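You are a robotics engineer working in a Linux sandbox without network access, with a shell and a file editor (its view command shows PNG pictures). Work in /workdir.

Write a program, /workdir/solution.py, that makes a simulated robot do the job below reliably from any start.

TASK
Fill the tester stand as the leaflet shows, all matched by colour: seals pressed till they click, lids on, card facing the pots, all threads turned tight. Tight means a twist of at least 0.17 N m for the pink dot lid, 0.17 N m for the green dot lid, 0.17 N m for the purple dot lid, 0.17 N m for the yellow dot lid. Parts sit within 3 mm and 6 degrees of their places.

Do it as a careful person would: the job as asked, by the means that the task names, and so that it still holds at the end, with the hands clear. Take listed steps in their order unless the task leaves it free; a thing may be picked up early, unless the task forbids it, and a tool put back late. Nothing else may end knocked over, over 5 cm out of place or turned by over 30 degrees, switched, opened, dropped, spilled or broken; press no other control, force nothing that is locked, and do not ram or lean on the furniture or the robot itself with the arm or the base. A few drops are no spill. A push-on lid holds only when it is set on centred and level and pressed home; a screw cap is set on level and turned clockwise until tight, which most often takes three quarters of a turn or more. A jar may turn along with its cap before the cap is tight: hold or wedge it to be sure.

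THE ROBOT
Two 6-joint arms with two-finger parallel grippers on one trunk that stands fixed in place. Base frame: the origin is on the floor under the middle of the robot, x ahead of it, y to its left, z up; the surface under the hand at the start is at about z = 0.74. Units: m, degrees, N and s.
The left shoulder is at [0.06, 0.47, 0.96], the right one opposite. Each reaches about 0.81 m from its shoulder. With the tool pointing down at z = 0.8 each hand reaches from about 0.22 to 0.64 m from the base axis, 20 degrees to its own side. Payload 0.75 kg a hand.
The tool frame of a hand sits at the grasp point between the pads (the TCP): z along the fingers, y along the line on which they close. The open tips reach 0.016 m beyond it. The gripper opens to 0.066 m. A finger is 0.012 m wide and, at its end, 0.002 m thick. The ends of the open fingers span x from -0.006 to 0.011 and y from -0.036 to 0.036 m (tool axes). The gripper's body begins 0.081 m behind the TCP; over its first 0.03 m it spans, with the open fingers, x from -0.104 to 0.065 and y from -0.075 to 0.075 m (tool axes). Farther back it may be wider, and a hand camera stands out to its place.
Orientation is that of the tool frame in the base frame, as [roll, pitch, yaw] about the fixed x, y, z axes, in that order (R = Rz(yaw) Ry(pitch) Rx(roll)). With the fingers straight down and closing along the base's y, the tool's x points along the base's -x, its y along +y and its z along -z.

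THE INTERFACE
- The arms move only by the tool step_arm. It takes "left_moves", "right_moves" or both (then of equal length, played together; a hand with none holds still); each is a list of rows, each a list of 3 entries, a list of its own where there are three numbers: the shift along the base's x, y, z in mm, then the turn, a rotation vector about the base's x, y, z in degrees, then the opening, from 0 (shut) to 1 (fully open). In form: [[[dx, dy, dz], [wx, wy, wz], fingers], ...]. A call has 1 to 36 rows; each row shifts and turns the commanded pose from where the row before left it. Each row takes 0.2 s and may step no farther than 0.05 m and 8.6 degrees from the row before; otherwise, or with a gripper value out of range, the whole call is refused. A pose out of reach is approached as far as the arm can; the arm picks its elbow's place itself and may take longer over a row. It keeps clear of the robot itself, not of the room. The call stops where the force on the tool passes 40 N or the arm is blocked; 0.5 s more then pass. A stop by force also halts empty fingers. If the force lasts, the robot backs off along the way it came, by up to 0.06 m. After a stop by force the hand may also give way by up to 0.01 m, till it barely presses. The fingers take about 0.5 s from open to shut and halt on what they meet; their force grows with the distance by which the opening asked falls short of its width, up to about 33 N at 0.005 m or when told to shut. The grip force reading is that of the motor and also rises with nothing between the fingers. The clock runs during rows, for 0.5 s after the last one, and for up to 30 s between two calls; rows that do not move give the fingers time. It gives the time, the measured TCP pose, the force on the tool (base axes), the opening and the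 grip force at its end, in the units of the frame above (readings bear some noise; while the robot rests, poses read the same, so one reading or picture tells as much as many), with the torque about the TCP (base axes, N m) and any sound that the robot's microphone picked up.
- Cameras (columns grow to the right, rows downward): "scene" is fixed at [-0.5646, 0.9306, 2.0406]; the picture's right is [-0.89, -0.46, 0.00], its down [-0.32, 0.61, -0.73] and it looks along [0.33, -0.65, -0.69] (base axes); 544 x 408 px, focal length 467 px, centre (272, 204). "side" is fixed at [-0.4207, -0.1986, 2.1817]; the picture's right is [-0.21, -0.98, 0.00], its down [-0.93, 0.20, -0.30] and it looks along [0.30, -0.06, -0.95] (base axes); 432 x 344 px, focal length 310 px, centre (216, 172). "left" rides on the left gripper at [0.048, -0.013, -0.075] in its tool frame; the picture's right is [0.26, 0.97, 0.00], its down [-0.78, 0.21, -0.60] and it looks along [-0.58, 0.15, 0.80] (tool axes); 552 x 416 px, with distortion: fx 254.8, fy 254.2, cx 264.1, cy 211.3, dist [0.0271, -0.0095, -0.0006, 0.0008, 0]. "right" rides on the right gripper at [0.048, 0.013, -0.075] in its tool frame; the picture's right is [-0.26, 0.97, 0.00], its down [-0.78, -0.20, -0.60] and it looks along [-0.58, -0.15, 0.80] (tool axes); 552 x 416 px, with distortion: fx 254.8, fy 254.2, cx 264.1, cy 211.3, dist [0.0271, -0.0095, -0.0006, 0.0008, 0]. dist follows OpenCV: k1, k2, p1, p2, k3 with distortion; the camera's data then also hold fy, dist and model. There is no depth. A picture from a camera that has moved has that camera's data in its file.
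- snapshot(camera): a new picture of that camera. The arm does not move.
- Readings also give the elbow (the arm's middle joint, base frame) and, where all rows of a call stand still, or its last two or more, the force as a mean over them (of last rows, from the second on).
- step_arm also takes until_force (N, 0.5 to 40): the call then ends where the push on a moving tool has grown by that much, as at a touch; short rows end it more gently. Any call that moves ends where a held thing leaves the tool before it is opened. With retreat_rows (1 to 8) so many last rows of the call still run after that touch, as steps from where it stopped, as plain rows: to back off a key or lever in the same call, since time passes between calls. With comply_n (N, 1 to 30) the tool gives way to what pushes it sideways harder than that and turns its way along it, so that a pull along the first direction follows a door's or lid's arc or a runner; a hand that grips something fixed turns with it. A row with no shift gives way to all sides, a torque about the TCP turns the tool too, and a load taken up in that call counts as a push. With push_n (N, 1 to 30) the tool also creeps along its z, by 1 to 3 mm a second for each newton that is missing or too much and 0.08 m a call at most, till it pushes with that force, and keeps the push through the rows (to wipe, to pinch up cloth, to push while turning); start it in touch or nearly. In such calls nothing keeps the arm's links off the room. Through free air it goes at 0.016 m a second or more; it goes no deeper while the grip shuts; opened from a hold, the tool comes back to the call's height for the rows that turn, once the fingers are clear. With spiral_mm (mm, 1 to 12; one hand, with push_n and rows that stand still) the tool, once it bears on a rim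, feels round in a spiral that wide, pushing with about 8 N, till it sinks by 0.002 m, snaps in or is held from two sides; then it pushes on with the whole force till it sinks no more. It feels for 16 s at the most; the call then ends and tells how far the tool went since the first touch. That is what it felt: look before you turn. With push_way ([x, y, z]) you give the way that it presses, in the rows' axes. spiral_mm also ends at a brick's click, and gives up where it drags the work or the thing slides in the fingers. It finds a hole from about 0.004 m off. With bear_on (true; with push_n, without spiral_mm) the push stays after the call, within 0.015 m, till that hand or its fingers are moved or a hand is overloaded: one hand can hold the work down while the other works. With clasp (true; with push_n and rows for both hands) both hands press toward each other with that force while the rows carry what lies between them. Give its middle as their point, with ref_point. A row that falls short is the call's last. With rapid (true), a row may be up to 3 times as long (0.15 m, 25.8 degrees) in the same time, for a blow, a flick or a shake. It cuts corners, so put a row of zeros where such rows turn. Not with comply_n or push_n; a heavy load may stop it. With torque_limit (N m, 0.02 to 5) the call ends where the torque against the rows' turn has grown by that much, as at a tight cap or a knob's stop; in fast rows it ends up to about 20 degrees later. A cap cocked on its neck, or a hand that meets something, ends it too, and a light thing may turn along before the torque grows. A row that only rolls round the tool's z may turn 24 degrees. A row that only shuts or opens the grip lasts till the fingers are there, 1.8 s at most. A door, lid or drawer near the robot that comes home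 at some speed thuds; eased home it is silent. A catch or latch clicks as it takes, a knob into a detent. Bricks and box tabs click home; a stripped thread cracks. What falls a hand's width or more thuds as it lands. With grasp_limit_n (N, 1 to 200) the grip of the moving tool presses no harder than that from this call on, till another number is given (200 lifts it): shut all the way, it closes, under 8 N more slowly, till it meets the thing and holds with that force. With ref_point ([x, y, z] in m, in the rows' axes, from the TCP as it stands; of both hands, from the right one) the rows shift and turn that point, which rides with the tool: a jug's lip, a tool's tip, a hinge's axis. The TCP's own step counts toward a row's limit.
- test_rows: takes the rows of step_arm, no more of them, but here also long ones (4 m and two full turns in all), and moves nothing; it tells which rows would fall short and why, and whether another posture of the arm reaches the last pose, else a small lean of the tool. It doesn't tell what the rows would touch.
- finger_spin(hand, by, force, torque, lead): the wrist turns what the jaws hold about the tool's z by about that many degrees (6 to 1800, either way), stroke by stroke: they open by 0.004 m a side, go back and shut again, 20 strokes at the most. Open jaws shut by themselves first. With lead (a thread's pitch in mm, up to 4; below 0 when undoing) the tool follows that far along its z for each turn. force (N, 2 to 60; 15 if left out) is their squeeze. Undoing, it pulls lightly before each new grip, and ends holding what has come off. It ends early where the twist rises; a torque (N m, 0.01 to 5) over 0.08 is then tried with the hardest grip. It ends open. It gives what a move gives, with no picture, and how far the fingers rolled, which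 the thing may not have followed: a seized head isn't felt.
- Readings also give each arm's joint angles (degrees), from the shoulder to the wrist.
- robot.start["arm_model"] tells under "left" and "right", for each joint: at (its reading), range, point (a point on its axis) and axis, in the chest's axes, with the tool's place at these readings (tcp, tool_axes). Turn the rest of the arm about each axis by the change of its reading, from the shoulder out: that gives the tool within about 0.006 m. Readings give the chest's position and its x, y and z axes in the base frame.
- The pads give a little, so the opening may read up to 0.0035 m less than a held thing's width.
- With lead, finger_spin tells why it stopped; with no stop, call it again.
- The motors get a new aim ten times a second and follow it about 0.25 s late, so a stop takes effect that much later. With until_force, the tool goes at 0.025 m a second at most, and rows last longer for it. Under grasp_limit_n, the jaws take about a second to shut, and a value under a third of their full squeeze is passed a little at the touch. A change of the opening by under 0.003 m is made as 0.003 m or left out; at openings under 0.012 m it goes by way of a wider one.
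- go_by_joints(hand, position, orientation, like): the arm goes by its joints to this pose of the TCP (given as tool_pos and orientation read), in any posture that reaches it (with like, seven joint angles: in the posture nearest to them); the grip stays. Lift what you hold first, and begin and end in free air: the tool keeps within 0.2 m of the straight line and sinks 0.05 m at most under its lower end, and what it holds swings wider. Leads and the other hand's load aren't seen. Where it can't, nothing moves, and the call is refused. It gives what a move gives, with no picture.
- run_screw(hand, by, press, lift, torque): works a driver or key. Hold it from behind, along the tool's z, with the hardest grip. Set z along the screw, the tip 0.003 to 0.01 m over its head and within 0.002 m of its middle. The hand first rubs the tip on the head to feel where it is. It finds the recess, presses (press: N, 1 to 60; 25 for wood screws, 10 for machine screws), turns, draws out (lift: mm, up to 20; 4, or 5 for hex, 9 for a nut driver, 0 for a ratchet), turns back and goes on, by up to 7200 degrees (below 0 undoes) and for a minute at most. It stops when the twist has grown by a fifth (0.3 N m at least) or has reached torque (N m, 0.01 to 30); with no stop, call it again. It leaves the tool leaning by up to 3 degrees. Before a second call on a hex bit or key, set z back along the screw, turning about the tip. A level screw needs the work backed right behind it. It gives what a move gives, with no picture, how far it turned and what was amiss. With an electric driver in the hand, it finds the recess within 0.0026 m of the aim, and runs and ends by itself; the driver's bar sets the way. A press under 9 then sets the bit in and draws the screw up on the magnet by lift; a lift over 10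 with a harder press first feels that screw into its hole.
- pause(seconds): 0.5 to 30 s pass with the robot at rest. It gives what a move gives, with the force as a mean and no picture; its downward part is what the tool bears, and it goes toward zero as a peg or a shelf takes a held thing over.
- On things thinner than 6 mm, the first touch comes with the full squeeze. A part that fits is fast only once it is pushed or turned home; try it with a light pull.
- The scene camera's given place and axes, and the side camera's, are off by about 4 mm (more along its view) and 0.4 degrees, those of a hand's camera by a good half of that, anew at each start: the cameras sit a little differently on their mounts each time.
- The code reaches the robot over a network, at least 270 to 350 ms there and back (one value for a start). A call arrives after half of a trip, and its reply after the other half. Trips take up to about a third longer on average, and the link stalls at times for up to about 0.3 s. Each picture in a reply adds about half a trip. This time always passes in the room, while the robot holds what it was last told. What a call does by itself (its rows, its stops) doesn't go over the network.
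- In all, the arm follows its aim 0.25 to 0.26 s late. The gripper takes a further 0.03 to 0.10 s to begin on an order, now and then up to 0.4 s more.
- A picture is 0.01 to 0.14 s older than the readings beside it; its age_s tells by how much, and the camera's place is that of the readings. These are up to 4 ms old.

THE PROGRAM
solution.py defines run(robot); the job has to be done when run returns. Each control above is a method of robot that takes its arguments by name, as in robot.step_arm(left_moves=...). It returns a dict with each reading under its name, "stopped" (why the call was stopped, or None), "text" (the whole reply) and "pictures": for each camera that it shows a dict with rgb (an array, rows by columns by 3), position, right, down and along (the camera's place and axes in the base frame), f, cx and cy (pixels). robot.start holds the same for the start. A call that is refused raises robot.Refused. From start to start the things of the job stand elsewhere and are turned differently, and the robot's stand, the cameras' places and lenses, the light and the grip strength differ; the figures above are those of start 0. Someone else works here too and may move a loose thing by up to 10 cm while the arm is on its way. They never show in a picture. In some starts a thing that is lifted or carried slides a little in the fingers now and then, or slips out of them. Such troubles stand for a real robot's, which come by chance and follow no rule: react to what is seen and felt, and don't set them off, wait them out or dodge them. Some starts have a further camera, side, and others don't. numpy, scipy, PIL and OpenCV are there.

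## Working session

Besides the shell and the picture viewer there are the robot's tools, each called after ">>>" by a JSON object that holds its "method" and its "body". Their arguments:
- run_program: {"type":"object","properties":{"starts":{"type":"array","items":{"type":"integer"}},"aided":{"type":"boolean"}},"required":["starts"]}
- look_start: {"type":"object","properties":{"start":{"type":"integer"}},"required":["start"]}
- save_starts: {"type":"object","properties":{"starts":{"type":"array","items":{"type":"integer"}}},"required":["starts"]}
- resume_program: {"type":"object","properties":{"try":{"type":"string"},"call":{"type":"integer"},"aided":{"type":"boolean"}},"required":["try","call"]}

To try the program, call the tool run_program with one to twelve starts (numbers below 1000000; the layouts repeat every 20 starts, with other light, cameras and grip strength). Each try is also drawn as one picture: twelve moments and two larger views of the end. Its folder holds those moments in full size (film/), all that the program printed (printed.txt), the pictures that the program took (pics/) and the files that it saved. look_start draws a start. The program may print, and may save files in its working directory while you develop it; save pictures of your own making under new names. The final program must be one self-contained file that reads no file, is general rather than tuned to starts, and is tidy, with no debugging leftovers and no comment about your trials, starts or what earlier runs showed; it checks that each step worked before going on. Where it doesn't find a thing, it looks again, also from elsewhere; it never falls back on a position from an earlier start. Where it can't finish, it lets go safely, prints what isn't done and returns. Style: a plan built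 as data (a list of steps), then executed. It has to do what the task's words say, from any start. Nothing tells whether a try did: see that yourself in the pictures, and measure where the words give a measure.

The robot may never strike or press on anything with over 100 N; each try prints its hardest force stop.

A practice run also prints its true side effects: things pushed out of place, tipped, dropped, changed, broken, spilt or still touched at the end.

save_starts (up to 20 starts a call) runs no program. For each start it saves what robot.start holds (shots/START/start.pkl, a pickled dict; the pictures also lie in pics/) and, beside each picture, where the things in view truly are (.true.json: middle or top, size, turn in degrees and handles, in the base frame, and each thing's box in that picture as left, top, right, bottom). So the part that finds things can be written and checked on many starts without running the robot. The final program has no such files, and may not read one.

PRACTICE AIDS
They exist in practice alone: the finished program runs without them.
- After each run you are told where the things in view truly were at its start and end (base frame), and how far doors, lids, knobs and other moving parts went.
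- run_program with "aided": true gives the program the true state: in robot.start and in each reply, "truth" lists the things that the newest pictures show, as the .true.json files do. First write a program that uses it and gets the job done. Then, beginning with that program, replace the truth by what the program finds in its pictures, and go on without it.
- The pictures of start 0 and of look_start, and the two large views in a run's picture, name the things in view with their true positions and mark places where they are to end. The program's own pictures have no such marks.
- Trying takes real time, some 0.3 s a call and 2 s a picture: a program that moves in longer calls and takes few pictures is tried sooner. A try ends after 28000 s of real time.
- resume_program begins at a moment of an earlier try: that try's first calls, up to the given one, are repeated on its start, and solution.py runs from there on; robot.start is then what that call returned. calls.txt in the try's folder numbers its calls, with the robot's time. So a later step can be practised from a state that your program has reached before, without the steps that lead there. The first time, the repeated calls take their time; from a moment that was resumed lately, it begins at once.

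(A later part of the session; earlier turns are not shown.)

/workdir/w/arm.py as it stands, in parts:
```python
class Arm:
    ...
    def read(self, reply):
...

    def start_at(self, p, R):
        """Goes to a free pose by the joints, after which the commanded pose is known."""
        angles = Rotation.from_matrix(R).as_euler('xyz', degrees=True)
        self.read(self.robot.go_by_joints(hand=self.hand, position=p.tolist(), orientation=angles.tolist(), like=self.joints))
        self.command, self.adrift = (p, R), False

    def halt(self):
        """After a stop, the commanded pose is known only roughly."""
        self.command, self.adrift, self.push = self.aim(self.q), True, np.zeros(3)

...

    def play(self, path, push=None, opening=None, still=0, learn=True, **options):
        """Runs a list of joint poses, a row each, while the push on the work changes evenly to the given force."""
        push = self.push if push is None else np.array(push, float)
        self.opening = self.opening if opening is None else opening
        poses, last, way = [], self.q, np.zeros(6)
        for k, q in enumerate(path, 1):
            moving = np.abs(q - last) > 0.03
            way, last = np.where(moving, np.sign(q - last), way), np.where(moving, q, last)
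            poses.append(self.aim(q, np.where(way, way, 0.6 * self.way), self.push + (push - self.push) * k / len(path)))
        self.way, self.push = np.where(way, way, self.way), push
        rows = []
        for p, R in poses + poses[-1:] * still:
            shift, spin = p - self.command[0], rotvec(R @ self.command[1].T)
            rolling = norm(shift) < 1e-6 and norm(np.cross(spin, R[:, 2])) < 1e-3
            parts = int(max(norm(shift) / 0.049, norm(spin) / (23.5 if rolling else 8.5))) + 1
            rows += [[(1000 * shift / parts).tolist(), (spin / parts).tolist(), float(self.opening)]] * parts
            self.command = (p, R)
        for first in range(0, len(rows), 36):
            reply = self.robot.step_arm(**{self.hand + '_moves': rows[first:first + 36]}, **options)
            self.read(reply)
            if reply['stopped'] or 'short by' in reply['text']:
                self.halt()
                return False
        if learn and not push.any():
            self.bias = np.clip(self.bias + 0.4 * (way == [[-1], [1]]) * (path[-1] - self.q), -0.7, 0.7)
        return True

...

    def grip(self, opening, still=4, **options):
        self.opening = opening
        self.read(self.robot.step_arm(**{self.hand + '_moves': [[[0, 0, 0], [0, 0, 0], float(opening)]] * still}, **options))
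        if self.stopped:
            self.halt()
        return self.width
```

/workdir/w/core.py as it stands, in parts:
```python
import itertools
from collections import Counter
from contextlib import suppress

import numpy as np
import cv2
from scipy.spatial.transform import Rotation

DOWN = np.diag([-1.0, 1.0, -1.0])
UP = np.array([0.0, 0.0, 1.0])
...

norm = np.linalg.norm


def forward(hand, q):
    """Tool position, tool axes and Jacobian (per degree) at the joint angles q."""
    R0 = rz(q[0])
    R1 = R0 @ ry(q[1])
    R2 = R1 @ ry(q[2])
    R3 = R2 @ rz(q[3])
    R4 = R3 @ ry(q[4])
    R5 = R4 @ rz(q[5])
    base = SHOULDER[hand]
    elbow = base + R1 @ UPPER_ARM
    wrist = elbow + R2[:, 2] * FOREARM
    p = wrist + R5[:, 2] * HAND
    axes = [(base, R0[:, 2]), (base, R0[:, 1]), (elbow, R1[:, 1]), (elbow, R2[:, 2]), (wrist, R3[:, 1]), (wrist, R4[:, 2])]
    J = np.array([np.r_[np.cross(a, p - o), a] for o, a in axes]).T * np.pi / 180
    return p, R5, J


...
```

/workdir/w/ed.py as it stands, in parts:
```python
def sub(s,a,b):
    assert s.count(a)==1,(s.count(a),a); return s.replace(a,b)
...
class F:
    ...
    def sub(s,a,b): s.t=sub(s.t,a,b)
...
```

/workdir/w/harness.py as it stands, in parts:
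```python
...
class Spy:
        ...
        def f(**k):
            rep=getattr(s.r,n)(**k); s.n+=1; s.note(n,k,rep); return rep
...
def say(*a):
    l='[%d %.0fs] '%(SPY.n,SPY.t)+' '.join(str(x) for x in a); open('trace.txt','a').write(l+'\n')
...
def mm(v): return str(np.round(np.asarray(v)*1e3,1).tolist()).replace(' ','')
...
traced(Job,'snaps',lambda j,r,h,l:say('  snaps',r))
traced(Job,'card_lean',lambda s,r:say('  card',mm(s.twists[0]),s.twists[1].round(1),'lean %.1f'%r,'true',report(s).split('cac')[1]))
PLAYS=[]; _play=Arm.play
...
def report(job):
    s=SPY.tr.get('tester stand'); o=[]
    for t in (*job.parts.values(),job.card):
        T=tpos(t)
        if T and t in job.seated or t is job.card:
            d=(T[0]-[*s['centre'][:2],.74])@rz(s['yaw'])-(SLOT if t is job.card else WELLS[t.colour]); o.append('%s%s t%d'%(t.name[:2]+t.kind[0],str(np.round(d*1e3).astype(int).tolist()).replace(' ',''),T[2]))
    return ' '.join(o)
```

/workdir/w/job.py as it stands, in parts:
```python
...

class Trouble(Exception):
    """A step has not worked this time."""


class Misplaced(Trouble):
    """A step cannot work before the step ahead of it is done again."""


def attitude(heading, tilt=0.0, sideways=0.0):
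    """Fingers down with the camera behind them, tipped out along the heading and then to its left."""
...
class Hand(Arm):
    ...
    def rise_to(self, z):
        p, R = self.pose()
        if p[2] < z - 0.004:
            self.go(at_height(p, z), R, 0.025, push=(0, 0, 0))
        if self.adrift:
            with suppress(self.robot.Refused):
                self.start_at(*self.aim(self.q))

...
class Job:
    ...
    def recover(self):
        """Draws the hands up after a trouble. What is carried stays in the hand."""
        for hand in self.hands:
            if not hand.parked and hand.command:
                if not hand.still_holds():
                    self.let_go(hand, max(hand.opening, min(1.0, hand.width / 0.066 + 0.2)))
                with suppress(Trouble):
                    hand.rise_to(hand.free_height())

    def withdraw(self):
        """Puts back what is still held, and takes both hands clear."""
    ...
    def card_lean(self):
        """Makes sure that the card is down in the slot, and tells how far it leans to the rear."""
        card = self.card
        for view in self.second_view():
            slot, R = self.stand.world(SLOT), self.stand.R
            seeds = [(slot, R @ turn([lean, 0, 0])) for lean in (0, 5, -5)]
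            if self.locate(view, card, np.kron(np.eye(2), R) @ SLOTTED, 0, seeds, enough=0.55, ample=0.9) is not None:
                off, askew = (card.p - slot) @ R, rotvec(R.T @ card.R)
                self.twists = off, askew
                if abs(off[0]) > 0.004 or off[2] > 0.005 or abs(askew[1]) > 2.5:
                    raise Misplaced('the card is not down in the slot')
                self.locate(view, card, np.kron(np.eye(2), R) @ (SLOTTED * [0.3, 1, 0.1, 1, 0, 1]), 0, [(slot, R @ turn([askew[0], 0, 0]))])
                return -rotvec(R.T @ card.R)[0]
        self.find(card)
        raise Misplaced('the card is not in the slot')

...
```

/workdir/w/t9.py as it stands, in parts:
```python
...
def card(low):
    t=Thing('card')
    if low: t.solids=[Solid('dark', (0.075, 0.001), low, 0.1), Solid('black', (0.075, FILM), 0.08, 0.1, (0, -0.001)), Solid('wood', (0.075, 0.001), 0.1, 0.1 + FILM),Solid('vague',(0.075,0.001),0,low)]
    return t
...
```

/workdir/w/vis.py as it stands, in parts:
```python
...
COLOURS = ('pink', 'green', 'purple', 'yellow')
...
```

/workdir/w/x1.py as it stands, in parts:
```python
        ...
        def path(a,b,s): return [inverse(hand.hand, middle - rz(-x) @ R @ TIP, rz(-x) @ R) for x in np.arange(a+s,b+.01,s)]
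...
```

```bash
cd /workdir/w; cp job.py job_v4.py; cp arm.py arm_v4.py; cat ed.py; cat > _e.py <<'E'
from ed import *
with F('core.py') as f:
    f.sub('''import itertools
from collections import Counter
from contextlib import suppress

import numpy as np
import cv2
''','''"""Fills the tester stand: pots, seals and lids matched by colour, then the header card.

The stand is first drawn to a place where both arms reach all its wells. Every thing is found by fitting its shape
to the pictures of the hand cameras. PLAN, at the end of the file, lists the steps; run() works through them.
"""
import itertools
from collections import Counter, namedtuple
from contextlib import suppress

import cv2
import numpy as np
''')
    f.sub('''DOWN = np.diag''','''norm = np.linalg.norm


class Trouble(Exception):
    """A step has not worked this time."""


class Misplaced(Trouble):
    """A step cannot work before the step ahead of it is done again."""


# ---------------------------------------------------------------- the arms

DOWN = np.diag''')
    f.sub('''norm = np.linalg.norm


def forward''','''def forward''')
with F('job.py') as f:
    f.sub('''class Trouble(Exception):
    """A step has not worked this time."""


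class Misplaced(Trouble):
    """A step cannot work before the step ahead of it is done again."""


''','')
    f.sub("with suppress(self.robot.Refused):","with suppress(Trouble):")
    f.sub("                self.twists = off, askew\n","")
with F('arm.py') as f:
    f.sub('''    def start_at(self, p, R):''','''    def call(self, control, **arguments):
        try:
            reply = control(**arguments)
        except self.robot.Refused as refusal:
            self.halt()
            raise Trouble(f'the {self.hand} arm refused a move: {refusal}') from refusal
        self.read(reply)
        return reply

    def start_at(self, p, R):''')
    f.sub("self.read(self.robot.go_by_joints(hand=self.hand, position=p.tolist(), orientation=angles.tolist(), like=self.joints))",
          "self.call(self.robot.go_by_joints, hand=self.hand, position=p.tolist(), orientation=angles.tolist(), like=self.joints)")
    f.sub('''            reply = self.robot.step_arm(**{self.hand + '_moves': rows[first:first + 36]}, **options)
            self.read(reply)
''','''            reply = self.call(self.robot.step_arm, **{self.hand + '_moves': rows[first:first + 36]}, **options)
''')
    f.sub('''    def grip(self, opening, still=4, **options):
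        self.opening = opening
        self.read(self.robot.step_arm(**{self.hand + '_moves': [[[0, 0, 0], [0, 0, 0], float(opening)]] * still}, **options))
''','''    def grip(self, opening):
        self.opening = opening
        self.call(self.robot.step_arm, **{self.hand + '_moves': [[[0, 0, 0], [0, 0, 0], float(opening)]] * 4})
''')
    f.sub("opening=None, still=0, learn=True","opening=None, learn=True")
    f.sub("for p, R in poses + poses[-1:] * still:","for p, R in poses:")
E
python _e.py; grep -n "still=" job.py; cat > main.py <<'E'


# ---------------------------------------------------------------- the plan

Step = namedtuple('Step', 'what action arguments', defaults=[()])
ATTEMPTS = 6

PLAN = [
    Step('find the stand and the parts', Job.survey),
    Step('bring the stand within reach', Job.bring_stand),
    *[Step(f'set the {colour} pot in its well', Job.set_on, ('pot', colour)) for colour in COLOURS],
    *[step for colour in COLOURS for step in (Step(f'lay the {colour} seal on its pot', Job.set_on, ('seal', colour)),
                                              Step(f'press the {colour} seal till it clicks', Job.press_seal, (colour,)))],
    *[step for colour in COLOURS for step in (Step(f'set the {colour} lid on its pot', Job.set_on, ('lid', colour)),
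                                              Step(f'screw the {colour} lid tight', Job.screw_on, (colour,)))],
    Step('put the card in the slot, facing the pots', Job.insert_card),
    Step('stand the card straight', Job.straighten_card),
]


def run(robot):
    job, failures, done = Job(robot), Counter(), 0
    while done < len(PLAN) and max(failures.values(), default=0) < ATTEMPTS:
        step = PLAN[done]
        try:
            step.action(job, *step.arguments)
            done += 1
        except Trouble as trouble:
            print(f'Trouble with "{step.what}": {trouble}.')
            failures[step] += 1
            job.recover()
            done -= isinstance(trouble, Misplaced)
    job.withdraw()
    print('The stand is filled.' if done == len(PLAN) else 'Not done: ' + '; '.join(step.what for step in PLAN[done:]) + '.')
E
cat > mkf.sh <<'E'
cd /workdir/w; cat core.py arm.py vis.py job.py main.py > ../solution.py; python -c "import sys; sys.path.insert(0,\"/workdir\"); import solution"; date
E
python - <<'E'
s=open('/workdir/w/harness.py').read()
s=s.replace("say('  card',mm(s.twists[0]),s.twists[1].round(1),'lean %.1f'%r,'true',report(s).split('cac')[1])","say('  card lean %.1f'%r,'true',report(s).split('cac')[1] if SPY.tr else '')")
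open('/workdir/w/harness.py','w').write(s)
E
sh mk.sh; sh mkf.sh; wc ../solution.py; python -m pyflakes ../solution.py 2>&1 | head
```

```text
def sub(s,a,b):
    assert s.count(a)==1,(s.count(a),a); return s.replace(a,b)
def between(s,a,b,new):
    assert s.count(a)==1,(s.count(a),a); i=s.index(a); j=s.index(b,i) if b else len(s); return s[:i]+new+s[j:]
class F:
    def __init__(s,n): s.n=n; s.t=open(n).read()
    def __enter__(s): return s
    def __exit__(s,e,*a):
        if e is None: open(s.n,'w').write(s.t)
    def sub(s,a,b): s.t=sub(s.t,a,b)
    def between(s,a,b,new): s.t=between(s.t,a,b,new)
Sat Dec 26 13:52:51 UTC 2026
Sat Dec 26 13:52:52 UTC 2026
 1293  7896 64664 ../solution.py
python3.13: No module named pyflakes
```

>>> {"method": "run_program", "body": {"starts": [100,101,102,103,104,105,106,107,108,109,110,111]}}

```text
start 100: the program ran to its end; ended at 1122 s after 728 calls; force stops 3, the hardest at 40 N; side effects: none; picture: runs/029_start100/film.png
truly, at the start (base frame, m): tester stand middle [0.49, 0.049, 0.754], turned -119.0 degrees; pink pot middle [0.438, 0.367, 0.765], turned -90.0 degrees; green pot middle [0.354, 0.367, 0.765], turned -90.0 degrees; purple pot middle [0.461, 0.28, 0.765], turned -78.0 degrees; yellow pot middle [0.354, 0.283, 0.765], turned -90.0 degrees; header card middle [0.511, 0.325, 0.794], turned -90.0 degrees; pink seal middle [0.535, -0.211, 0.752], turned 87.0 degrees; pink dot lid middle [0.393, -0.288, 0.756], turned 87.0 degrees; green seal middle [0.329, -0.201, 0.752], turned 87.0 degrees; green dot lid middle [0.531, -0.295, 0.756], turned 87.0 degrees; purple seal middle [0.467, -0.208, 0.752], turned 87.0 degrees; purple dot lid middle [0.325, -0.285, 0.756], turned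 87.0 degrees; yellow seal middle [0.398, -0.205, 0.752], turned 87.0 degrees; yellow dot lid middle [0.462, -0.292, 0.756], turned 87.0 degrees; lid tray middle [0.43, -0.248, 0.745], turned -93.0 degrees; pot tray middle [0.422, 0.325, 0.75], turned -90.0 degrees
truly, at the end (base frame, m): tester stand middle [0.295, 0.028, 0.754], turned -88.0 degrees; pink pot middle [0.282, 0.139, 0.773], turned 142.0 degrees; green pot middle [0.285, 0.066, 0.773], turned 150.0 degrees; purple pot middle [0.289, -0.01, 0.773], turned 172.0 degrees; yellow pot middle [0.291, -0.084, 0.773], turned 99.0 degrees; header card middle [0.342, 0.032, 0.802], turned -88.0 degrees; pink dot lid middle [0.282, 0.139, 0.796], turned 169.0 degrees; green seal middle [0.285, 0.066, 0.796], turned -30.0 degrees; green dot lid middle [0.285, 0.066, 0.796], turned 117.0 degrees; purple seal middle [0.289, -0.01, 0.796], turned -63.0 degrees; purple dot lid middle [0.289, -0.01, 0.796], turned 130.0 degrees; yellow seal middle [0.291, -0.084, 0.796], turned -128.0 degrees; yellow dot lid middle [0.291, -0.084, 0.796], turned 66.0 degrees; pot tray middle [0.423, 0.325, 0.75], turned -90.0 degrees; lid tray middle [0.43, -0.248, 0.745], turned -93.0 degrees; microwave door middle [0.006, -0.686, 1.04], turned to 0.0 degrees (shut 0.0, open 100.0)
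truly, parts that move: microwave door turns from 0 (shut) to 100 (open) degrees: 0 at the start, 0 to 0 on the way, 0 at the end
Trouble with "stand the card straight": the card is not down in the slot.
The stand is filled.

start 101: the program ran to its end; ended at 1254 s after 760 calls; force stops 3, the hardest at 43 N; side effects: none; picture: runs/029_start101/film.png
truly, at the start (base frame, m): tester stand middle [0.526, 0.051, 0.754], turned 74.0 degrees; pink pot middle [0.438, 0.367, 0.765], turned -90.0 degrees; green pot middle [0.354, 0.367, 0.765], turned -90.0 degrees; purple pot middle [0.438, 0.283, 0.765], turned -90.0 degrees; yellow pot middle [0.354, 0.283, 0.765], turned -90.0 degrees; header card middle [0.511, 0.325, 0.794], turned -90.0 degrees; pink seal middle [0.538, -0.196, 0.752], turned 95.0 degrees; pink dot lid middle [0.407, -0.29, 0.756], turned 95.0 degrees; green seal middle [0.332, -0.212, 0.752], turned 95.0 degrees; green dot lid middle [0.545, -0.28, 0.756], turned 95.0 degrees; purple seal middle [0.469, -0.201, 0.752], turned 95.0 degrees; purple dot lid middle [0.338, -0.296, 0.756], turned 95.0 degrees; yellow seal middle [0.401, -0.207, 0.752], turned 95.0 degrees; yellow dot lid middle [0.476, -0.285, 0.756], turned 95.0 degrees; lid tray middle [0.438, -0.246, 0.745], turned -85.0 degrees; pot tray middle [0.422, 0.325, 0.75], turned -90.0 degrees
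truly, at the end (base frame, m): tester stand middle [0.283, 0.001, 0.754], turned -85.0 degrees; pink pot middle [0.264, 0.111, 0.773], turned 172.0 degrees; green pot middle [0.271, 0.037, 0.773], turned 175.0 degrees; purple pot middle [0.279, -0.036, 0.773], turned -88.0 degrees; yellow pot middle [0.286, -0.11, 0.773], turned 27.0 degrees; header card middle [0.328, 0.006, 0.802], turned -85.0 degrees; pink seal middle [0.264, 0.111, 0.796], turned -18.0 degrees; pink dot lid middle [0.264, 0.111, 0.796], turned -174.0 degrees; green seal middle [0.271, 0.037, 0.796], turned -51.0 degrees; green dot lid middle [0.271, 0.037, 0.796], turned 162.0 degrees; purple seal middle [0.279, -0.036, 0.796], turned 34.0 degrees; purple dot lid middle [0.279, -0.036, 0.796], turned -141.0 degrees; yellow seal middle [0.286, -0.11, 0.796], turned -143.0 degrees; yellow dot lid middle [0.286, -0.11, 0.796], turned 62.0 degrees; pot tray middle [0.411, 0.326, 0.75], turned -91.0 degrees; lid tray middle [0.438, -0.246, 0.745], turned -85.0 degrees
truly, parts that move: microwave door turns from 0 (shut) to 100 (open) degrees: 0 at the start, 0 to 0 on the way, 0 at the end
The stand is filled.

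start 102: the program ran to its end; ended at 746 s after 465 calls; force stops 0; side effects: none; picture: runs/029_start102/film.png
truly, at the start (base frame, m): tester stand middle [0.453, -0.019, 0.754], turned -17.0 degrees; pink pot middle [0.44, 0.351, 0.765], turned -87.0 degrees; green pot middle [0.356, 0.346, 0.765], turned -87.0 degrees; purple pot middle [0.445, 0.267, 0.765], turned -87.0 degrees; yellow pot middle [0.361, 0.262, 0.765], turned -87.0 degrees; header card middle [0.515, 0.313, 0.794], turned -87.0 degrees; pink seal middle [0.535, -0.188, 0.752], turned 90.0 degrees; pink dot lid middle [0.397, -0.272, 0.756], turned 90.0 degrees; green seal middle [0.328, -0.188, 0.752], turned 90.0 degrees; green dot lid middle [0.535, -0.272, 0.756], turned 90.0 degrees; purple seal middle [0.466, -0.188, 0.752], turned 90.0 degrees; purple dot lid middle [0.328, -0.272, 0.756], turned 90.0 degrees; yellow seal middle [0.397, -0.188, 0.752], turned 90.0 degrees; yellow dot lid middle [0.466, -0.272, 0.756], turned 90.0 degrees; lid tray middle [0.432, -0.23, 0.745], turned -90.0 degrees; pot tray middle [0.426, 0.308, 0.75], turned -87.0 degrees
truly, at the end (base frame, m): tester stand middle [0.292, 0.029, 0.754], turned -92.0 degrees; pink pot middle [0.287, 0.139, 0.773], turned 132.0 degrees; green pot middle [0.285, 0.065, 0.773], turned -66.0 degrees; purple pot middle [0.283, -0.009, 0.773], turned -66.0 degrees; yellow pot middle [0.281, -0.083, 0.773], turned -83.0 degrees; header card middle [0.515, 0.313, 0.794], turned -87.0 degrees; pink seal middle [0.287, 0.139, 0.796], turned -26.0 degrees; pink dot lid middle [0.287, 0.139, 0.796], turned -172.0 degrees; green seal middle [0.285, 0.065, 0.796], turned 43.0 degrees; green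 dot lid middle [0.535, -0.272, 0.756], turned 90.0 degrees; purple seal middle [0.283, -0.009, 0.796], turned 49.0 degrees; purple dot lid middle [0.328, -0.272, 0.756], turned 90.0 degrees; yellow seal middle [0.281, -0.083, 0.796], turned 50.0 degrees; yellow dot lid middle [0.466, -0.272, 0.756], turned 90.0 degrees; pot tray middle [0.426, 0.308, 0.75], turned -87.0 degrees; lid tray middle [0.432, -0.23, 0.745], turned -90.0 degrees
truly, parts that move: microwave door turns from 0 (shut) to 100 (open) degrees: 0 at the start, 0 to 0 on the way, 0 at the end
Trouble with "lay the pink seal on its pot": the fingers closed on the wrong width.
Trouble with "lay the pink seal on its pot": the pink seal is not where it was.
Trouble with "screw the pink lid tight": the fingers closed on the wrong width.
Trouble with "screw the pink lid tight": the fingers closed on the wrong width.
Trouble with "screw the pink lid tight": the fingers closed on the wrong width.
Trouble with "screw the pink lid tight": the fingers closed on the wrong width.
Trouble with "screw the pink lid tight": the fingers closed on the wrong width.
Trouble with "screw the pink lid tight": the fingers closed on the wrong width.
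Not done: screw the pink lid tight; set the green lid on its pot; screw the green lid tight; set the purple lid on its pot; screw the purple lid tight; set the yellow lid on its pot; screw the yellow lid tight; put the card in the slot, facing the pots; stand the card straight.

start 103: the program ran to its end; ended at 1052 s after 667 calls; force stops 2, the hardest at 44 N; side effects: none; picture: runs/029_start103/film.png
truly, at the start (base frame, m): tester stand middle [0.5, 0.052, 0.754], turned -99.0 degrees; pink pot middle [0.438, 0.367, 0.765], turned -90.0 degrees; green pot middle [0.354, 0.367, 0.765], turned -90.0 degrees; purple pot middle [0.438, 0.283, 0.765], turned -90.0 degrees; yellow pot middle [0.354, 0.283, 0.765], turned -90.0 degrees; header card middle [0.511, 0.325, 0.794], turned -90.0 degrees; pink seal middle [0.539, -0.198, 0.752], turned 87.0 degrees; pink dot lid middle [0.396, -0.275, 0.756], turned 87.0 degrees; green seal middle [0.332, -0.187, 0.752], turned 87.0 degrees; green dot lid middle [0.534, -0.282, 0.756], turned 87.0 degrees; purple seal middle [0.47, -0.194, 0.752], turned 87.0 degrees; purple dot lid middle [0.328, -0.271, 0.756], turned 87.0 degrees; yellow seal middle [0.393, -0.165, 0.753], turned 69.0 degrees; yellow dot lid middle [0.465, -0.278, 0.756], turned 87.0 degrees; lid tray middle [0.433, -0.235, 0.745], turned -93.0 degrees; pot tray middle [0.422, 0.325, 0.75], turned -90.0 degrees
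truly, at the end (base frame, m): tester stand middle [0.289, 0.016, 0.754], turned -89.0 degrees; pink pot middle [0.278, 0.126, 0.773], turned 116.0 degrees; green pot middle [0.279, 0.053, 0.773], turned 110.0 degrees; purple pot middle [0.282, -0.022, 0.773], turned 168.0 degrees; yellow pot middle [0.283, -0.096, 0.773], turned 117.0 degrees; header card middle [0.336, 0.018, 0.802], turned -89.0 degrees; pink dot lid middle [0.278, 0.126, 0.796], turned 135.0 degrees; green seal middle [0.279, 0.053, 0.796], turned -136.0 degrees; green dot lid middle [0.279, 0.053, 0.796], turned 70.0 degrees; purple seal middle [0.282, -0.022, 0.796], turned -76.0 degrees; purple dot lid middle [0.282, -0.022, 0.796], turned 102.0 degrees; yellow seal middle [0.283, -0.096, 0.796], turned -112.0 degrees; yellow dot lid middle [0.283, -0.096, 0.796], turned 106.0 degrees; pot tray middle [0.413, 0.325, 0.75], turned -90.0 degrees; lid tray middle [0.433, -0.235, 0.745], turned -93.0 degrees; microwave door middle [0.006, -0.686, 1.04], turned to 0.0 degrees (shut 0.0, open 100.0)
truly, parts that move: microwave door turns from 0 (shut) to 100 (open) degrees: 0 at the start, 0 to 0 on the way, 0 at the end
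The stand is filled.

start 104: the program ran to its end; ended at 1413 s after 865 calls; force stops 1, the hardest at 42 N; side effects: none; picture: runs/029_start104/film.png
truly, at the start (base frame, m): tester stand middle [0.47, -0.002, 0.754], turned -64.0 degrees; pink pot middle [0.402, 0.304, 0.765], turned 64.0 degrees; green pot middle [0.304, 0.317, 0.765], turned -90.0 degrees; purple pot middle [0.388, 0.233, 0.765], turned -90.0 degrees; yellow pot middle [0.296, 0.225, 0.765], turned -122.0 degrees; header card middle [0.461, 0.275, 0.794], turned -90.0 degrees; pink seal middle [0.485, -0.238, 0.752], turned 90.0 degrees; pink dot lid middle [0.347, -0.322, 0.756], turned 90.0 degrees; green seal middle [0.278, -0.238, 0.752], turned 90.0 degrees; green dot lid middle [0.485, -0.322, 0.756], turned 90.0 degrees; purple seal middle [0.416, -0.238, 0.752], turned 90.0 degrees; purple dot lid middle [0.278, -0.322, 0.756], turned 90.0 degrees; yellow seal middle [0.347, -0.238, 0.752], turned 90.0 degrees; yellow dot lid middle [0.416, -0.322, 0.756], turned 90.0 degrees; lid tray middle [0.382, -0.28, 0.745], turned -90.0 degrees; pot tray middle [0.372, 0.275, 0.75], turned -90.0 degrees
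truly, at the end (base frame, m): tester stand middle [0.245, -0.002, 0.754], turned -89.0 degrees; pink pot middle [0.234, 0.11, 0.773], turned -109.0 degrees; green pot middle [0.236, 0.035, 0.773], turned -85.0 degrees; purple pot middle [0.239, -0.04, 0.773], turned -171.0 degrees; yellow pot middle [0.239, -0.114, 0.773], turned 66.0 degrees; header card middle [0.292, 0.0, 0.802], turned -89.0 degrees; pink seal middle [0.234, 0.11, 0.796], turned -76.0 degrees; pink dot lid middle [0.234, 0.11, 0.796], turned 146.0 degrees; green seal middle [0.236, 0.035, 0.796], turned 16.0 degrees; green dot lid middle [0.236, 0.035, 0.796], turned -140.0 degrees; purple seal middle [0.239, -0.04, 0.796], turned -62.0 degrees; purple dot lid middle [0.239, -0.04, 0.796], turned 122.0 degrees; yellow seal middle [0.239, -0.114, 0.796], turned -114.0 degrees; yellow dot lid middle [0.239, -0.114, 0.796], turned 79.0 degrees; lid tray middle [0.382, -0.281, 0.745], turned -90.0 degrees; pot tray middle [0.372, 0.275, 0.75], turned -90.0 degrees
Trouble with "set the pink pot in its well": the pink pot is not where it was.
The stand is filled.

start 105: the program ran to its end; ended at 1439 s after 885 calls; force stops 2, the hardest at 44 N; side effects: none; picture: runs/029_start105/film.png
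truly, at the start (base frame, m): tester stand middle [0.504, 0.085, 0.754], turned -159.0 degrees; pink pot middle [0.486, 0.349, 0.765], turned -90.0 degrees; green pot middle [0.402, 0.348, 0.765], turned -90.0 degrees; purple pot middle [0.486, 0.265, 0.765], turned -90.0 degrees; yellow pot middle [0.402, 0.264, 0.765], turned -90.0 degrees; header card middle [0.559, 0.307, 0.794], turned -90.0 degrees; pink seal middle [0.582, -0.178, 0.752], turned 91.0 degrees; pink dot lid middle [0.446, -0.264, 0.756], turned 91.0 degrees; green seal middle [0.375, -0.181, 0.752], turned 91.0 degrees; green dot lid middle [0.584, -0.262, 0.756], turned 91.0 degrees; purple seal middle [0.513, -0.179, 0.752], turned 91.0 degrees; purple dot lid middle [0.377, -0.265, 0.756], turned 91.0 degrees; yellow seal middle [0.444, -0.18, 0.752], turned 91.0 degrees; yellow dot lid middle [0.515, -0.263, 0.756], turned 91.0 degrees; lid tray middle [0.479, -0.221, 0.745], turned -89.0 degrees; pot tray middle [0.47, 0.307, 0.75], turned -90.0 degrees
truly, at the end (base frame, m): tester stand middle [0.341, 0.031, 0.754], turned -90.0 degrees; pink pot middle [0.332, 0.142, 0.773], turned -98.0 degrees; green pot middle [0.332, 0.067, 0.773], turned 167.0 degrees; purple pot middle [0.334, -0.007, 0.773], turned 165.0 degrees; yellow pot middle [0.333, -0.081, 0.773], turned 153.0 degrees; header card middle [0.387, 0.032, 0.802], turned -90.0 degrees; pink seal middle [0.332, 0.142, 0.796], turned 103.0 degrees; pink dot lid middle [0.332, 0.142, 0.796], turned -35.0 degrees; green seal middle [0.332, 0.067, 0.796], turned -51.0 degrees; green dot lid middle [0.332, 0.067, 0.796], turned 127.0 degrees; purple seal middle [0.334, -0.007, 0.796], turned -68.0 degrees; purple dot lid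 middle [0.334, -0.007, 0.796], turned 111.0 degrees; yellow seal middle [0.333, -0.081, 0.796], turned -76.0 degrees; yellow dot lid middle [0.333, -0.081, 0.796], turned 122.0 degrees; pot tray middle [0.47, 0.307, 0.75], turned -90.0 degrees; microwave door middle [0.056, -0.686, 1.04], turned to 0.0 degrees (shut 0.0, open 100.0)
truly, parts that move: microwave door turns from 0 (shut) to 100 (open) degrees: 0 at the start, 0 to 0 on the way, 0 at the end
Trouble with "find the stand and the parts": the yellow pot is nowhere to be seen.
Trouble with "bring the stand within reach": the stand is not where it was.
The stand is filled.

start 106: the program ran to its end; ended at 3357 s after 1901 calls; force stops 3, the hardest at 45 N; side effects: none; picture: runs/029_start106/film.png
truly, at the start (base frame, m): tester stand middle [0.446, 0.054, 0.754], turned -180.0 degrees; pink pot middle [0.438, 0.367, 0.765], turned -90.0 degrees; green pot middle [0.354, 0.367, 0.765], turned -90.0 degrees; purple pot middle [0.438, 0.283, 0.765], turned -90.0 degrees; yellow pot middle [0.354, 0.283, 0.765], turned -90.0 degrees; header card middle [0.511, 0.325, 0.794], turned -90.0 degrees; pink seal middle [0.525, -0.161, 0.752], turned 107.0 degrees; pink dot lid middle [0.418, -0.282, 0.756], turned 107.0 degrees; green seal middle [0.327, -0.222, 0.752], turned 107.0 degrees; green dot lid middle [0.55, -0.241, 0.756], turned 107.0 degrees; purple seal middle [0.459, -0.181, 0.752], turned 107.0 degrees; purple dot lid middle [0.352, -0.302, 0.756], turned 107.0 degrees; yellow seal middle [0.393, -0.202, 0.752], turned 107.0 degrees; yellow dot lid middle [0.484, -0.261, 0.756], turned 107.0 degrees; lid tray middle [0.438, -0.232, 0.745], turned -73.0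 degrees; pot tray middle [0.422, 0.325, 0.75], turned -90.0 degrees
truly, at the end (base frame, m): tester stand middle [0.287, -0.002, 0.754], turned -92.0 degrees; pink pot middle [0.283, 0.109, 0.773], turned 96.0 degrees; green pot middle [0.28, 0.035, 0.773], turned 45.0 degrees; purple pot middle [0.278, -0.038, 0.773], turned 157.0 degrees; yellow pot middle [0.276, -0.113, 0.773], turned 144.0 degrees; header card middle [0.333, -0.002, 0.802], turned -92.0 degrees; pink dot lid middle [0.283, 0.109, 0.796], turned 110.0 degrees; green seal middle [0.28, 0.035, 0.796], turned 171.0 degrees; green dot lid middle [0.28, 0.035, 0.796], turned 17.0 degrees; purple seal middle [0.278, -0.038, 0.796], turned -79.0 degrees; purple dot lid middle [0.278, -0.038, 0.796], turned 121.0 degrees; yellow seal middle [0.276, -0.113, 0.796], turned -63.0 degrees; yellow dot lid middle [0.276, -0.113, 0.796], turned 133.0 degrees; pot tray middle [0.416, 0.325, 0.75], turned -90.0 degrees; lid tray middle [0.44, -0.234, 0.745], turned -72.0 degrees; microwave door middle [0.006, -0.686, 1.04], turned to 0.0 degrees (shut 0.0, open 100.0)
truly, parts that move: microwave door turns from 0 (shut) to 100 (open) degrees: 0 at the start, 0 to 0 on the way, 0 at the end
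Trouble with "screw the pink lid tight": the pink lid is not tight.
Trouble with "screw the pink lid tight": the pink lid is not tight.
Trouble with "screw the pink lid tight": the pink lid is not tight.
Trouble with "screw the pink lid tight": the pink lid is not tight.
Trouble with "screw the green lid tight": the green lid is not tight.
Trouble with "stand the card straight": the card is not down in the slot.
The stand is filled.

start 107: the program ran to its end; ended at 443 s after 320 calls; force stops 0; side effects: none; picture: runs/029_start107/film.png
truly, at the start (base frame, m): tester stand middle [0.515, -0.027, 0.754], turned 180.0 degrees; pink pot middle [0.487, 0.262, 0.765], turned -90.0 degrees; green pot middle [0.403, 0.261, 0.765], turned -90.0 degrees; purple pot middle [0.487, 0.178, 0.765], turned -90.0 degrees; yellow pot middle [0.403, 0.177, 0.765], turned -90.0 degrees; header card middle [0.561, 0.22, 0.794], turned -90.0 degrees; pink seal middle [0.586, -0.265, 0.752], turned 91.0 degrees; pink dot lid middle [0.451, -0.352, 0.756], turned 91.0 degrees; green seal middle [0.38, -0.27, 0.752], turned 91.0 degrees; green dot lid middle [0.588, -0.349, 0.756], turned 91.0 degrees; purple seal middle [0.518, -0.267, 0.752], turned 91.0 degrees; purple dot lid middle [0.382, -0.354, 0.756], turned 91.0 degrees; yellow seal middle [0.449, -0.268, 0.752], turned 91.0 degrees; yellow dot lid middle [0.522, -0.333, 0.756], turned -96.0 degrees; lid tray middle [0.484, -0.309, 0.745], turned -89.0 degrees; pot tray middle [0.471, 0.22, 0.75], turned -90.0 degrees
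truly, at the end (base frame, m): tester stand middle [0.515, -0.027, 0.754], turned 180.0 degrees; pink pot middle [0.487, 0.262, 0.765], turned -90.0 degrees; green pot middle [0.403, 0.261, 0.765], turned -90.0 degrees; purple pot middle [0.487, 0.178, 0.765], turned -90.0 degrees; yellow pot middle [0.403, 0.177, 0.765], turned -90.0 degrees; header card middle [0.561, 0.22, 0.794], turned -90.0 degrees; pink seal middle [0.586, -0.265, 0.752], turned 91.0 degrees; pink dot lid middle [0.451, -0.352, 0.756], turned 91.0 degrees; green seal middle [0.38, -0.27, 0.752], turned 91.0 degrees; green dot lid middle [0.588, -0.349, 0.756], turned 91.0 degrees; purple seal middle [0.518, -0.267, 0.752], turned 91.0 degrees; purple dot lid middle [0.382, -0.354, 0.756], turned 91.0 degrees; yellow seal middle [0.449, -0.268, 0.752], turned 91.0 degrees; yellow dot lid middle [0.522, -0.333, 0.756], turned -96.0 degrees; lid tray middle [0.484, -0.309, 0.745], turned -89.0 degrees; pot tray middle [0.471, 0.22, 0.75], turned -90.0 degrees
Trouble with "find the stand and the parts": the yellow seal is nowhere to be seen.
Trouble with "find the stand and the parts": the yellow seal is nowhere to be seen.
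Trouble with "find the stand and the parts": the yellow seal is nowhere to be seen.
Trouble with "find the stand and the parts": the yellow seal is nowhere to be seen.
Trouble with "find the stand and the parts": the yellow seal is nowhere to be seen.
Trouble with "find the stand and the parts": the yellow seal is nowhere to be seen.
Not done: find the stand and the parts; bring the stand within reach; set the pink pot in its well; set the green pot in its well; set the purple pot in its well; set the yellow pot in its well; lay the pink seal on its pot; press the pink seal till it clicks; lay the green seal on its pot; press the green seal till it clicks; lay the purple seal on its pot; press the purple seal till it clicks; lay the yellow seal on its pot; press the yellow seal till it clicks; set the pink lid on its pot; screw the pink lid tight; set the green lid on its pot; screw the green lid tight; set the purple lid on its pot; screw the purple lid tight; set the yellow lid on its pot; screw the yellow lid tight; put the card in the slot, facing the pots; stand the card straight.

start 108: the program ran to its end; ended at 1105 s after 715 calls; force stops 3, the hardest at 45 N; side effects: none; picture: runs/029_start108/film.png
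truly, at the start (base frame, m): tester stand middle [0.457, 0.049, 0.754], turned 102.0 degrees; pink pot middle [0.438, 0.367, 0.765], turned -90.0 degrees; green pot middle [0.354, 0.367, 0.765], turned -90.0 degrees; purple pot middle [0.425, 0.278, 0.765], turned 154.0 degrees; yellow pot middle [0.354, 0.283, 0.765], turned -90.0 degrees; header card middle [0.511, 0.325, 0.794], turned -90.0 degrees; pink seal middle [0.536, -0.188, 0.752], turned 90.0 degrees; pink dot lid middle [0.398, -0.272, 0.756], turned 90.0 degrees; green seal middle [0.329, -0.188, 0.752], turned 90.0 degrees; green dot lid middle [0.536, -0.272, 0.756], turned 90.0 degrees; purple seal middle [0.467, -0.188, 0.752], turned 90.0 degrees; purple dot lid middle [0.329, -0.272, 0.756], turned 90.0 degrees; yellow seal middle [0.398, -0.188, 0.752], turned 90.0 degrees; yellow dot lid middle [0.467, -0.272, 0.756], turned 90.0 degrees; lid tray middle [0.432, -0.23, 0.745], turned -90.0 degrees; pot tray middle [0.422, 0.325, 0.75], turned -90.0 degrees
truly, at the end (base frame, m): tester stand middle [0.28, 0.026, 0.754], turned -88.0 degrees; pink pot middle [0.267, 0.138, 0.773], turned 165.0 degrees; green pot middle [0.27, 0.064, 0.773], turned 112.0 degrees; purple pot middle [0.274, -0.012, 0.773], turned 81.0 degrees; yellow pot middle [0.277, -0.086, 0.773], turned 177.0 degrees; header card middle [0.327, 0.029, 0.802], turned -88.0 degrees; pink seal middle [0.267, 0.138, 0.796], turned -17.0 degrees; pink dot lid middle [0.267, 0.138, 0.796], turned 139.0 degrees; green seal middle [0.27, 0.064, 0.796], turned -127.0 degrees; green dot lid middle [0.27, 0.064, 0.796], turned 81.0 degrees; purple seal middle [0.274, -0.012, 0.796], turned -51.0 degrees; purple dot lid middle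 [0.274, -0.012, 0.796], turned 130.0 degrees; yellow seal middle [0.277, -0.086, 0.796], turned -68.0 degrees; yellow dot lid middle [0.277, -0.086, 0.796], turned 122.0 degrees; pot tray middle [0.42, 0.325, 0.75], turned -90.0 degrees; lid tray middle [0.432, -0.23, 0.745], turned -90.0 degrees
truly, parts that move: microwave door turns from 0 (shut) to 100 (open) degrees: 0 at the start, 0 to 0 on the way, 0 at the end
The stand is filled.

start 109: the program ran to its end; ended at 3537 s after 1970 calls; force stops 0; side effects: none; picture: runs/029_start109/film.png
truly, at the start (base frame, m): tester stand middle [0.54, -0.005, 0.754], turned -89.0 degrees; pink pot middle [0.501, 0.324, 0.765], turned 75.0 degrees; green pot middle [0.404, 0.317, 0.765], turned -90.0 degrees; purple pot middle [0.499, 0.243, 0.765], turned -40.0 degrees; yellow pot middle [0.404, 0.233, 0.765], turned -90.0 degrees; header card middle [0.561, 0.275, 0.794], turned -90.0 degrees; pink seal middle [0.583, -0.241, 0.752], turned 90.0 degrees; pink dot lid middle [0.445, -0.325, 0.756], turned 90.0 degrees; green seal middle [0.376, -0.242, 0.752], turned 90.0 degrees; green dot lid middle [0.583, -0.325, 0.756], turned 90.0 degrees; purple seal middle [0.514, -0.241, 0.752], turned 90.0 degrees; purple dot lid middle [0.376, -0.326, 0.756], turned 90.0 degrees; yellow seal middle [0.443, -0.221, 0.752], turned -149.0 degrees; yellow dot lid middle [0.514, -0.325, 0.756], turned 90.0 degrees; lid tray middle [0.479, -0.283, 0.745], turned -90.0 degrees; pot tray middle [0.472, 0.275, 0.75], turned -90.0 degrees
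truly, at the end (base frame, m): tester stand middle [0.312, -0.05, 0.754], turned -92.0 degrees; pink pot middle [0.308, 0.062, 0.773], turned 48.0 degrees; green pot middle [0.306, -0.013, 0.773], turned 96.0 degrees; purple pot middle [0.303, -0.087, 0.773], turned -34.0 degrees; yellow pot middle [0.3, -0.161, 0.773], turned -159.0 degrees; header card middle [0.36, -0.051, 0.802], turned -92.0 degrees; pink seal middle [0.308, 0.062, 0.796], turned 91.0 degrees; pink dot lid middle [0.308, 0.062, 0.796], turned -77.0 degrees; green seal middle [0.306, -0.013, 0.796], turned -143.0 degrees; green dot lid middle [0.306, -0.013, 0.796], turned 60.0 degrees; purple seal middle [0.303, -0.087, 0.796], turned 52.0 degrees; purple dot lid middle [0.303, -0.087, 0.796], turned -109.0 degrees; yellow seal middle [0.3, -0.161, 0.796], turned 132.0 degrees; yellow dot lid middle [0.3, -0.161, 0.796], turned -163.0 degrees; lid tray middle [0.48, -0.289, 0.745], turned -88.0 degrees; pot tray middle [0.464, 0.275, 0.75], turned -90.0 degrees
truly, parts that move: microwave door turns from 0 (shut) to 100 (open) degrees: 0 at the start, 0 to 0 on the way, 0 at the end
Trouble with "bring the stand within reach": the stand is not where it was.
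Trouble with "screw the purple lid tight": the purple lid is not tight.
Trouble with "screw the purple lid tight": the purple lid is not tight.
Trouble with "screw the purple lid tight": the purple lid is not tight.
Trouble with "screw the purple lid tight": the purple lid is not tight.
Trouble with "screw the purple lid tight": the purple lid is not tight.
The stand is filled.

start 110: the program ran to its end; ended at 383 s after 279 calls; force stops 0; side effects: none; picture: runs/029_start110/film.png
truly, at the start (base frame, m): tester stand middle [0.427, 0.032, 0.754], turned -169.0 degrees; pink pot middle [0.384, 0.362, 0.765], turned -88.0 degrees; green pot middle [0.3, 0.359, 0.765], turned -88.0 degrees; purple pot middle [0.394, 0.289, 0.765], turned 165.0 degrees; yellow pot middle [0.303, 0.275, 0.765], turned -88.0 degrees; header card middle [0.459, 0.322, 0.794], turned -88.0 degrees; pink seal middle [0.485, -0.188, 0.752], turned 90.0 degrees; pink dot lid middle [0.347, -0.272, 0.756], turned 90.0 degrees; green seal middle [0.278, -0.188, 0.752], turned 90.0 degrees; green dot lid middle [0.485, -0.272, 0.756], turned 90.0 degrees; purple seal middle [0.416, -0.188, 0.752], turned 90.0 degrees; purple dot lid middle [0.278, -0.272, 0.756], turned 90.0 degrees; yellow seal middle [0.347, -0.188, 0.752], turned 90.0 degrees; yellow dot lid middle [0.416, -0.272, 0.756], turned 90.0 degrees; lid tray middle [0.382, -0.23, 0.745], turned -90.0 degrees; pot tray middle [0.369, 0.319, 0.75], turned -88.0 degrees
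truly, at the end (base frame, m): tester stand middle [0.25, 0.023, 0.754], turned -89.0 degrees; pink pot middle [0.242, 0.134, 0.773], turned -71.0 degrees; green pot middle [0.282, 0.206, 0.768], turned -80.0 degrees; purple pot middle [0.394, 0.289, 0.765], turned 165.0 degrees; yellow pot middle [0.303, 0.275, 0.765], turned -88.0 degrees; header card middle [0.459, 0.322, 0.794], turned -88.0 degrees; pink seal middle [0.486, -0.189, 0.752], turned 90.0 degrees; pink dot lid middle [0.348, -0.273, 0.756], turned 90.0 degrees; green seal middle [0.279, -0.189, 0.752], turned 90.0 degrees; green dot lid middle [0.486, -0.273, 0.756], turned 90.0 degrees; purple seal middle [0.417, -0.189, 0.752], turned 90.0 degrees; purple dot lid middle [0.279, -0.274, 0.756], turned 90.0 degrees; yellow seal middle [0.348, -0.189, 0.752], turned 90.0 degrees; yellow dot lid middle [0.417, -0.273, 0.756], turned 90.0 degrees; pot tray middle [0.369, 0.319, 0.75], turned -88.0 degrees; lid tray middle [0.382, -0.231, 0.745], turned -90.0 degrees
Trouble with "set the green pot in its well": the left hand was stopped in row 6 (left hand): the held thing left the tool; the commanded pose is now the measured one.
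Trouble with "set the green pot in its well": the green pot is nowhere to be seen.
Trouble with "set the green pot in its well": the green pot is nowhere to be seen.
Trouble with "set the green pot in its well": the green pot is nowhere to be seen.
Trouble with "set the green pot in its well": the green pot is nowhere to be seen.
Trouble with "set the green pot in its well": the green pot is nowhere to be seen.
Not done: set the green pot in its well; set the purple pot in its well; set the yellow pot in its well; lay the pink seal on its pot; press the pink seal till it clicks; lay the green seal on its pot; press the green seal till it clicks; lay the purple seal on its pot; press the purple seal till it clicks; lay the yellow seal on its pot; press the yellow seal till it clicks; set the pink lid on its pot; screw the pink lid tight; set the green lid on its pot; screw the green lid tight; set the purple lid on its pot; screw the purple lid tight; set the yellow lid on its pot; screw the yellow lid tight; put the card in the slot, facing the pots; stand the card straight.

start 111: the program ran to its end; ended at 535 s after 352 calls; force stops 0; side effects: none; picture: runs/029_start111/film.png
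truly, at the start (base frame, m): tester stand middle [0.422, -0.087, 0.754], turned -172.0 degrees; pink pot middle [0.39, 0.246, 0.765], turned -96.0 degrees; green pot middle [0.307, 0.255, 0.765], turned -96.0 degrees; purple pot middle [0.381, 0.163, 0.765], turned -96.0 degrees; yellow pot middle [0.298, 0.172, 0.765], turned -96.0 degrees; header card middle [0.459, 0.197, 0.794], turned -96.0 degrees; pink seal middle [0.483, -0.3, 0.752], turned 92.0 degrees; pink dot lid middle [0.347, -0.388, 0.756], turned 92.0 degrees; green seal middle [0.276, -0.306, 0.752], turned 92.0 degrees; green dot lid middle [0.485, -0.384, 0.756], turned 92.0 degrees; purple seal middle [0.414, -0.302, 0.752], turned 92.0 degrees; purple dot lid middle [0.278, -0.39, 0.756], turned 92.0 degrees; yellow seal middle [0.345, -0.304, 0.752], turned 92.0 degrees; yellow dot lid middle [0.416, -0.386, 0.756], turned 92.0 degrees; lid tray middle [0.381, -0.345, 0.745], turned -88.0 degrees; pot tray middle [0.37, 0.206, 0.75], turned -96.0 degrees
truly, at the end (base frame, m): tester stand middle [0.246, -0.064, 0.754], turned -92.0 degrees; pink pot middle [0.242, 0.047, 0.773], turned -72.0 degrees; green pot middle [0.239, -0.025, 0.773], turned -54.0 degrees; purple pot middle [0.236, -0.099, 0.773], turned -65.0 degrees; yellow pot middle [0.246, -0.148, 0.781], turned -148.0 degrees; header card middle [0.458, 0.197, 0.794], turned -96.0 degrees; pink seal middle [0.483, -0.3, 0.752], turned 92.0 degrees; pink dot lid middle [0.347, -0.388, 0.756], turned 92.0 degrees; green seal middle [0.276, -0.306, 0.752], turned 92.0 degrees; green dot lid middle [0.485, -0.384, 0.756], turned 92.0 degrees; purple seal middle [0.414, -0.302, 0.752], turned 92.0 degrees; purple dot lid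 middle [0.278, -0.39, 0.756], turned 92.0 degrees; yellow seal middle [0.345, -0.304, 0.752], turned 92.0 degrees; yellow dot lid middle [0.416, -0.386, 0.756], turned 92.0 degrees; lid tray middle [0.381, -0.345, 0.745], turned -88.0 degrees; pot tray middle [0.37, 0.206, 0.75], turned -96.0 degrees
Trouble with "set the yellow pot in its well": the right hand was stopped in row 4 (right hand): the held thing left the tool; the commanded pose is now the measured one.
Trouble with "set the yellow pot in its well": the yellow pot is nowhere to be seen.
Trouble with "set the yellow pot in its well": the yellow pot is nowhere to be seen.
Trouble with "set the yellow pot in its well": the yellow pot is nowhere to be seen.
Trouble with "set the yellow pot in its well": the yellow pot is nowhere to be seen.
Trouble with "set the yellow pot in its well": the yellow pot is nowhere to be seen.
Not done: set the yellow pot in its well; lay the pink seal on its pot; press the pink seal till it clicks; lay the green seal on its pot; press the green seal till it clicks; lay the purple seal on its pot; press the purple seal till it clicks; lay the yellow seal on its pot; press the yellow seal till it clicks; set the pink lid on its pot; screw the pink lid tight; set the green lid on its pot; screw the green lid tight; set the purple lid on its pot; screw the purple lid tight; set the yellow lid on its pot; screw the yellow lid tight; put the card in the slot, facing the pots; stand the card straight.
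```

```bash
cd /workdir/runs; ls 029_start110 029_start110/film | head -40; ls 029_start110/pics | wc -l; grep -n "left the" 029_start11[01]/calls.txt | head; sed -n 1,3p 029_start110/calls.txt | cut -c1-300; cat /workdir/w/sv.py
```

```text
029_start110:
calls.txt
film
film.png
pics
printed.txt
solution.py

029_start110/film:
00_0s.png
01_27s.png
02_46s.png
03_74s.png
04_100s.png
05_117s.png
06_147s.png
07_175s.png
08_220s.png
09_275s.png
10_323s.png
11_383s.png
208
1 2.1 s go_by_joints
2 3.9 s go_by_joints
3 6.7 s step_arm
from vd import *
# sv.py cols scale run:n,n,n ...
cols,S=int(sys.argv[1]),float(sys.argv[2]); ims=[]
for a in sys.argv[3:]:
    run,ns=a.split(':'); V=load(run); ims+=[show(V[int(n)],S) for n in ns.split(',')]
sheet(ims,cols)
```

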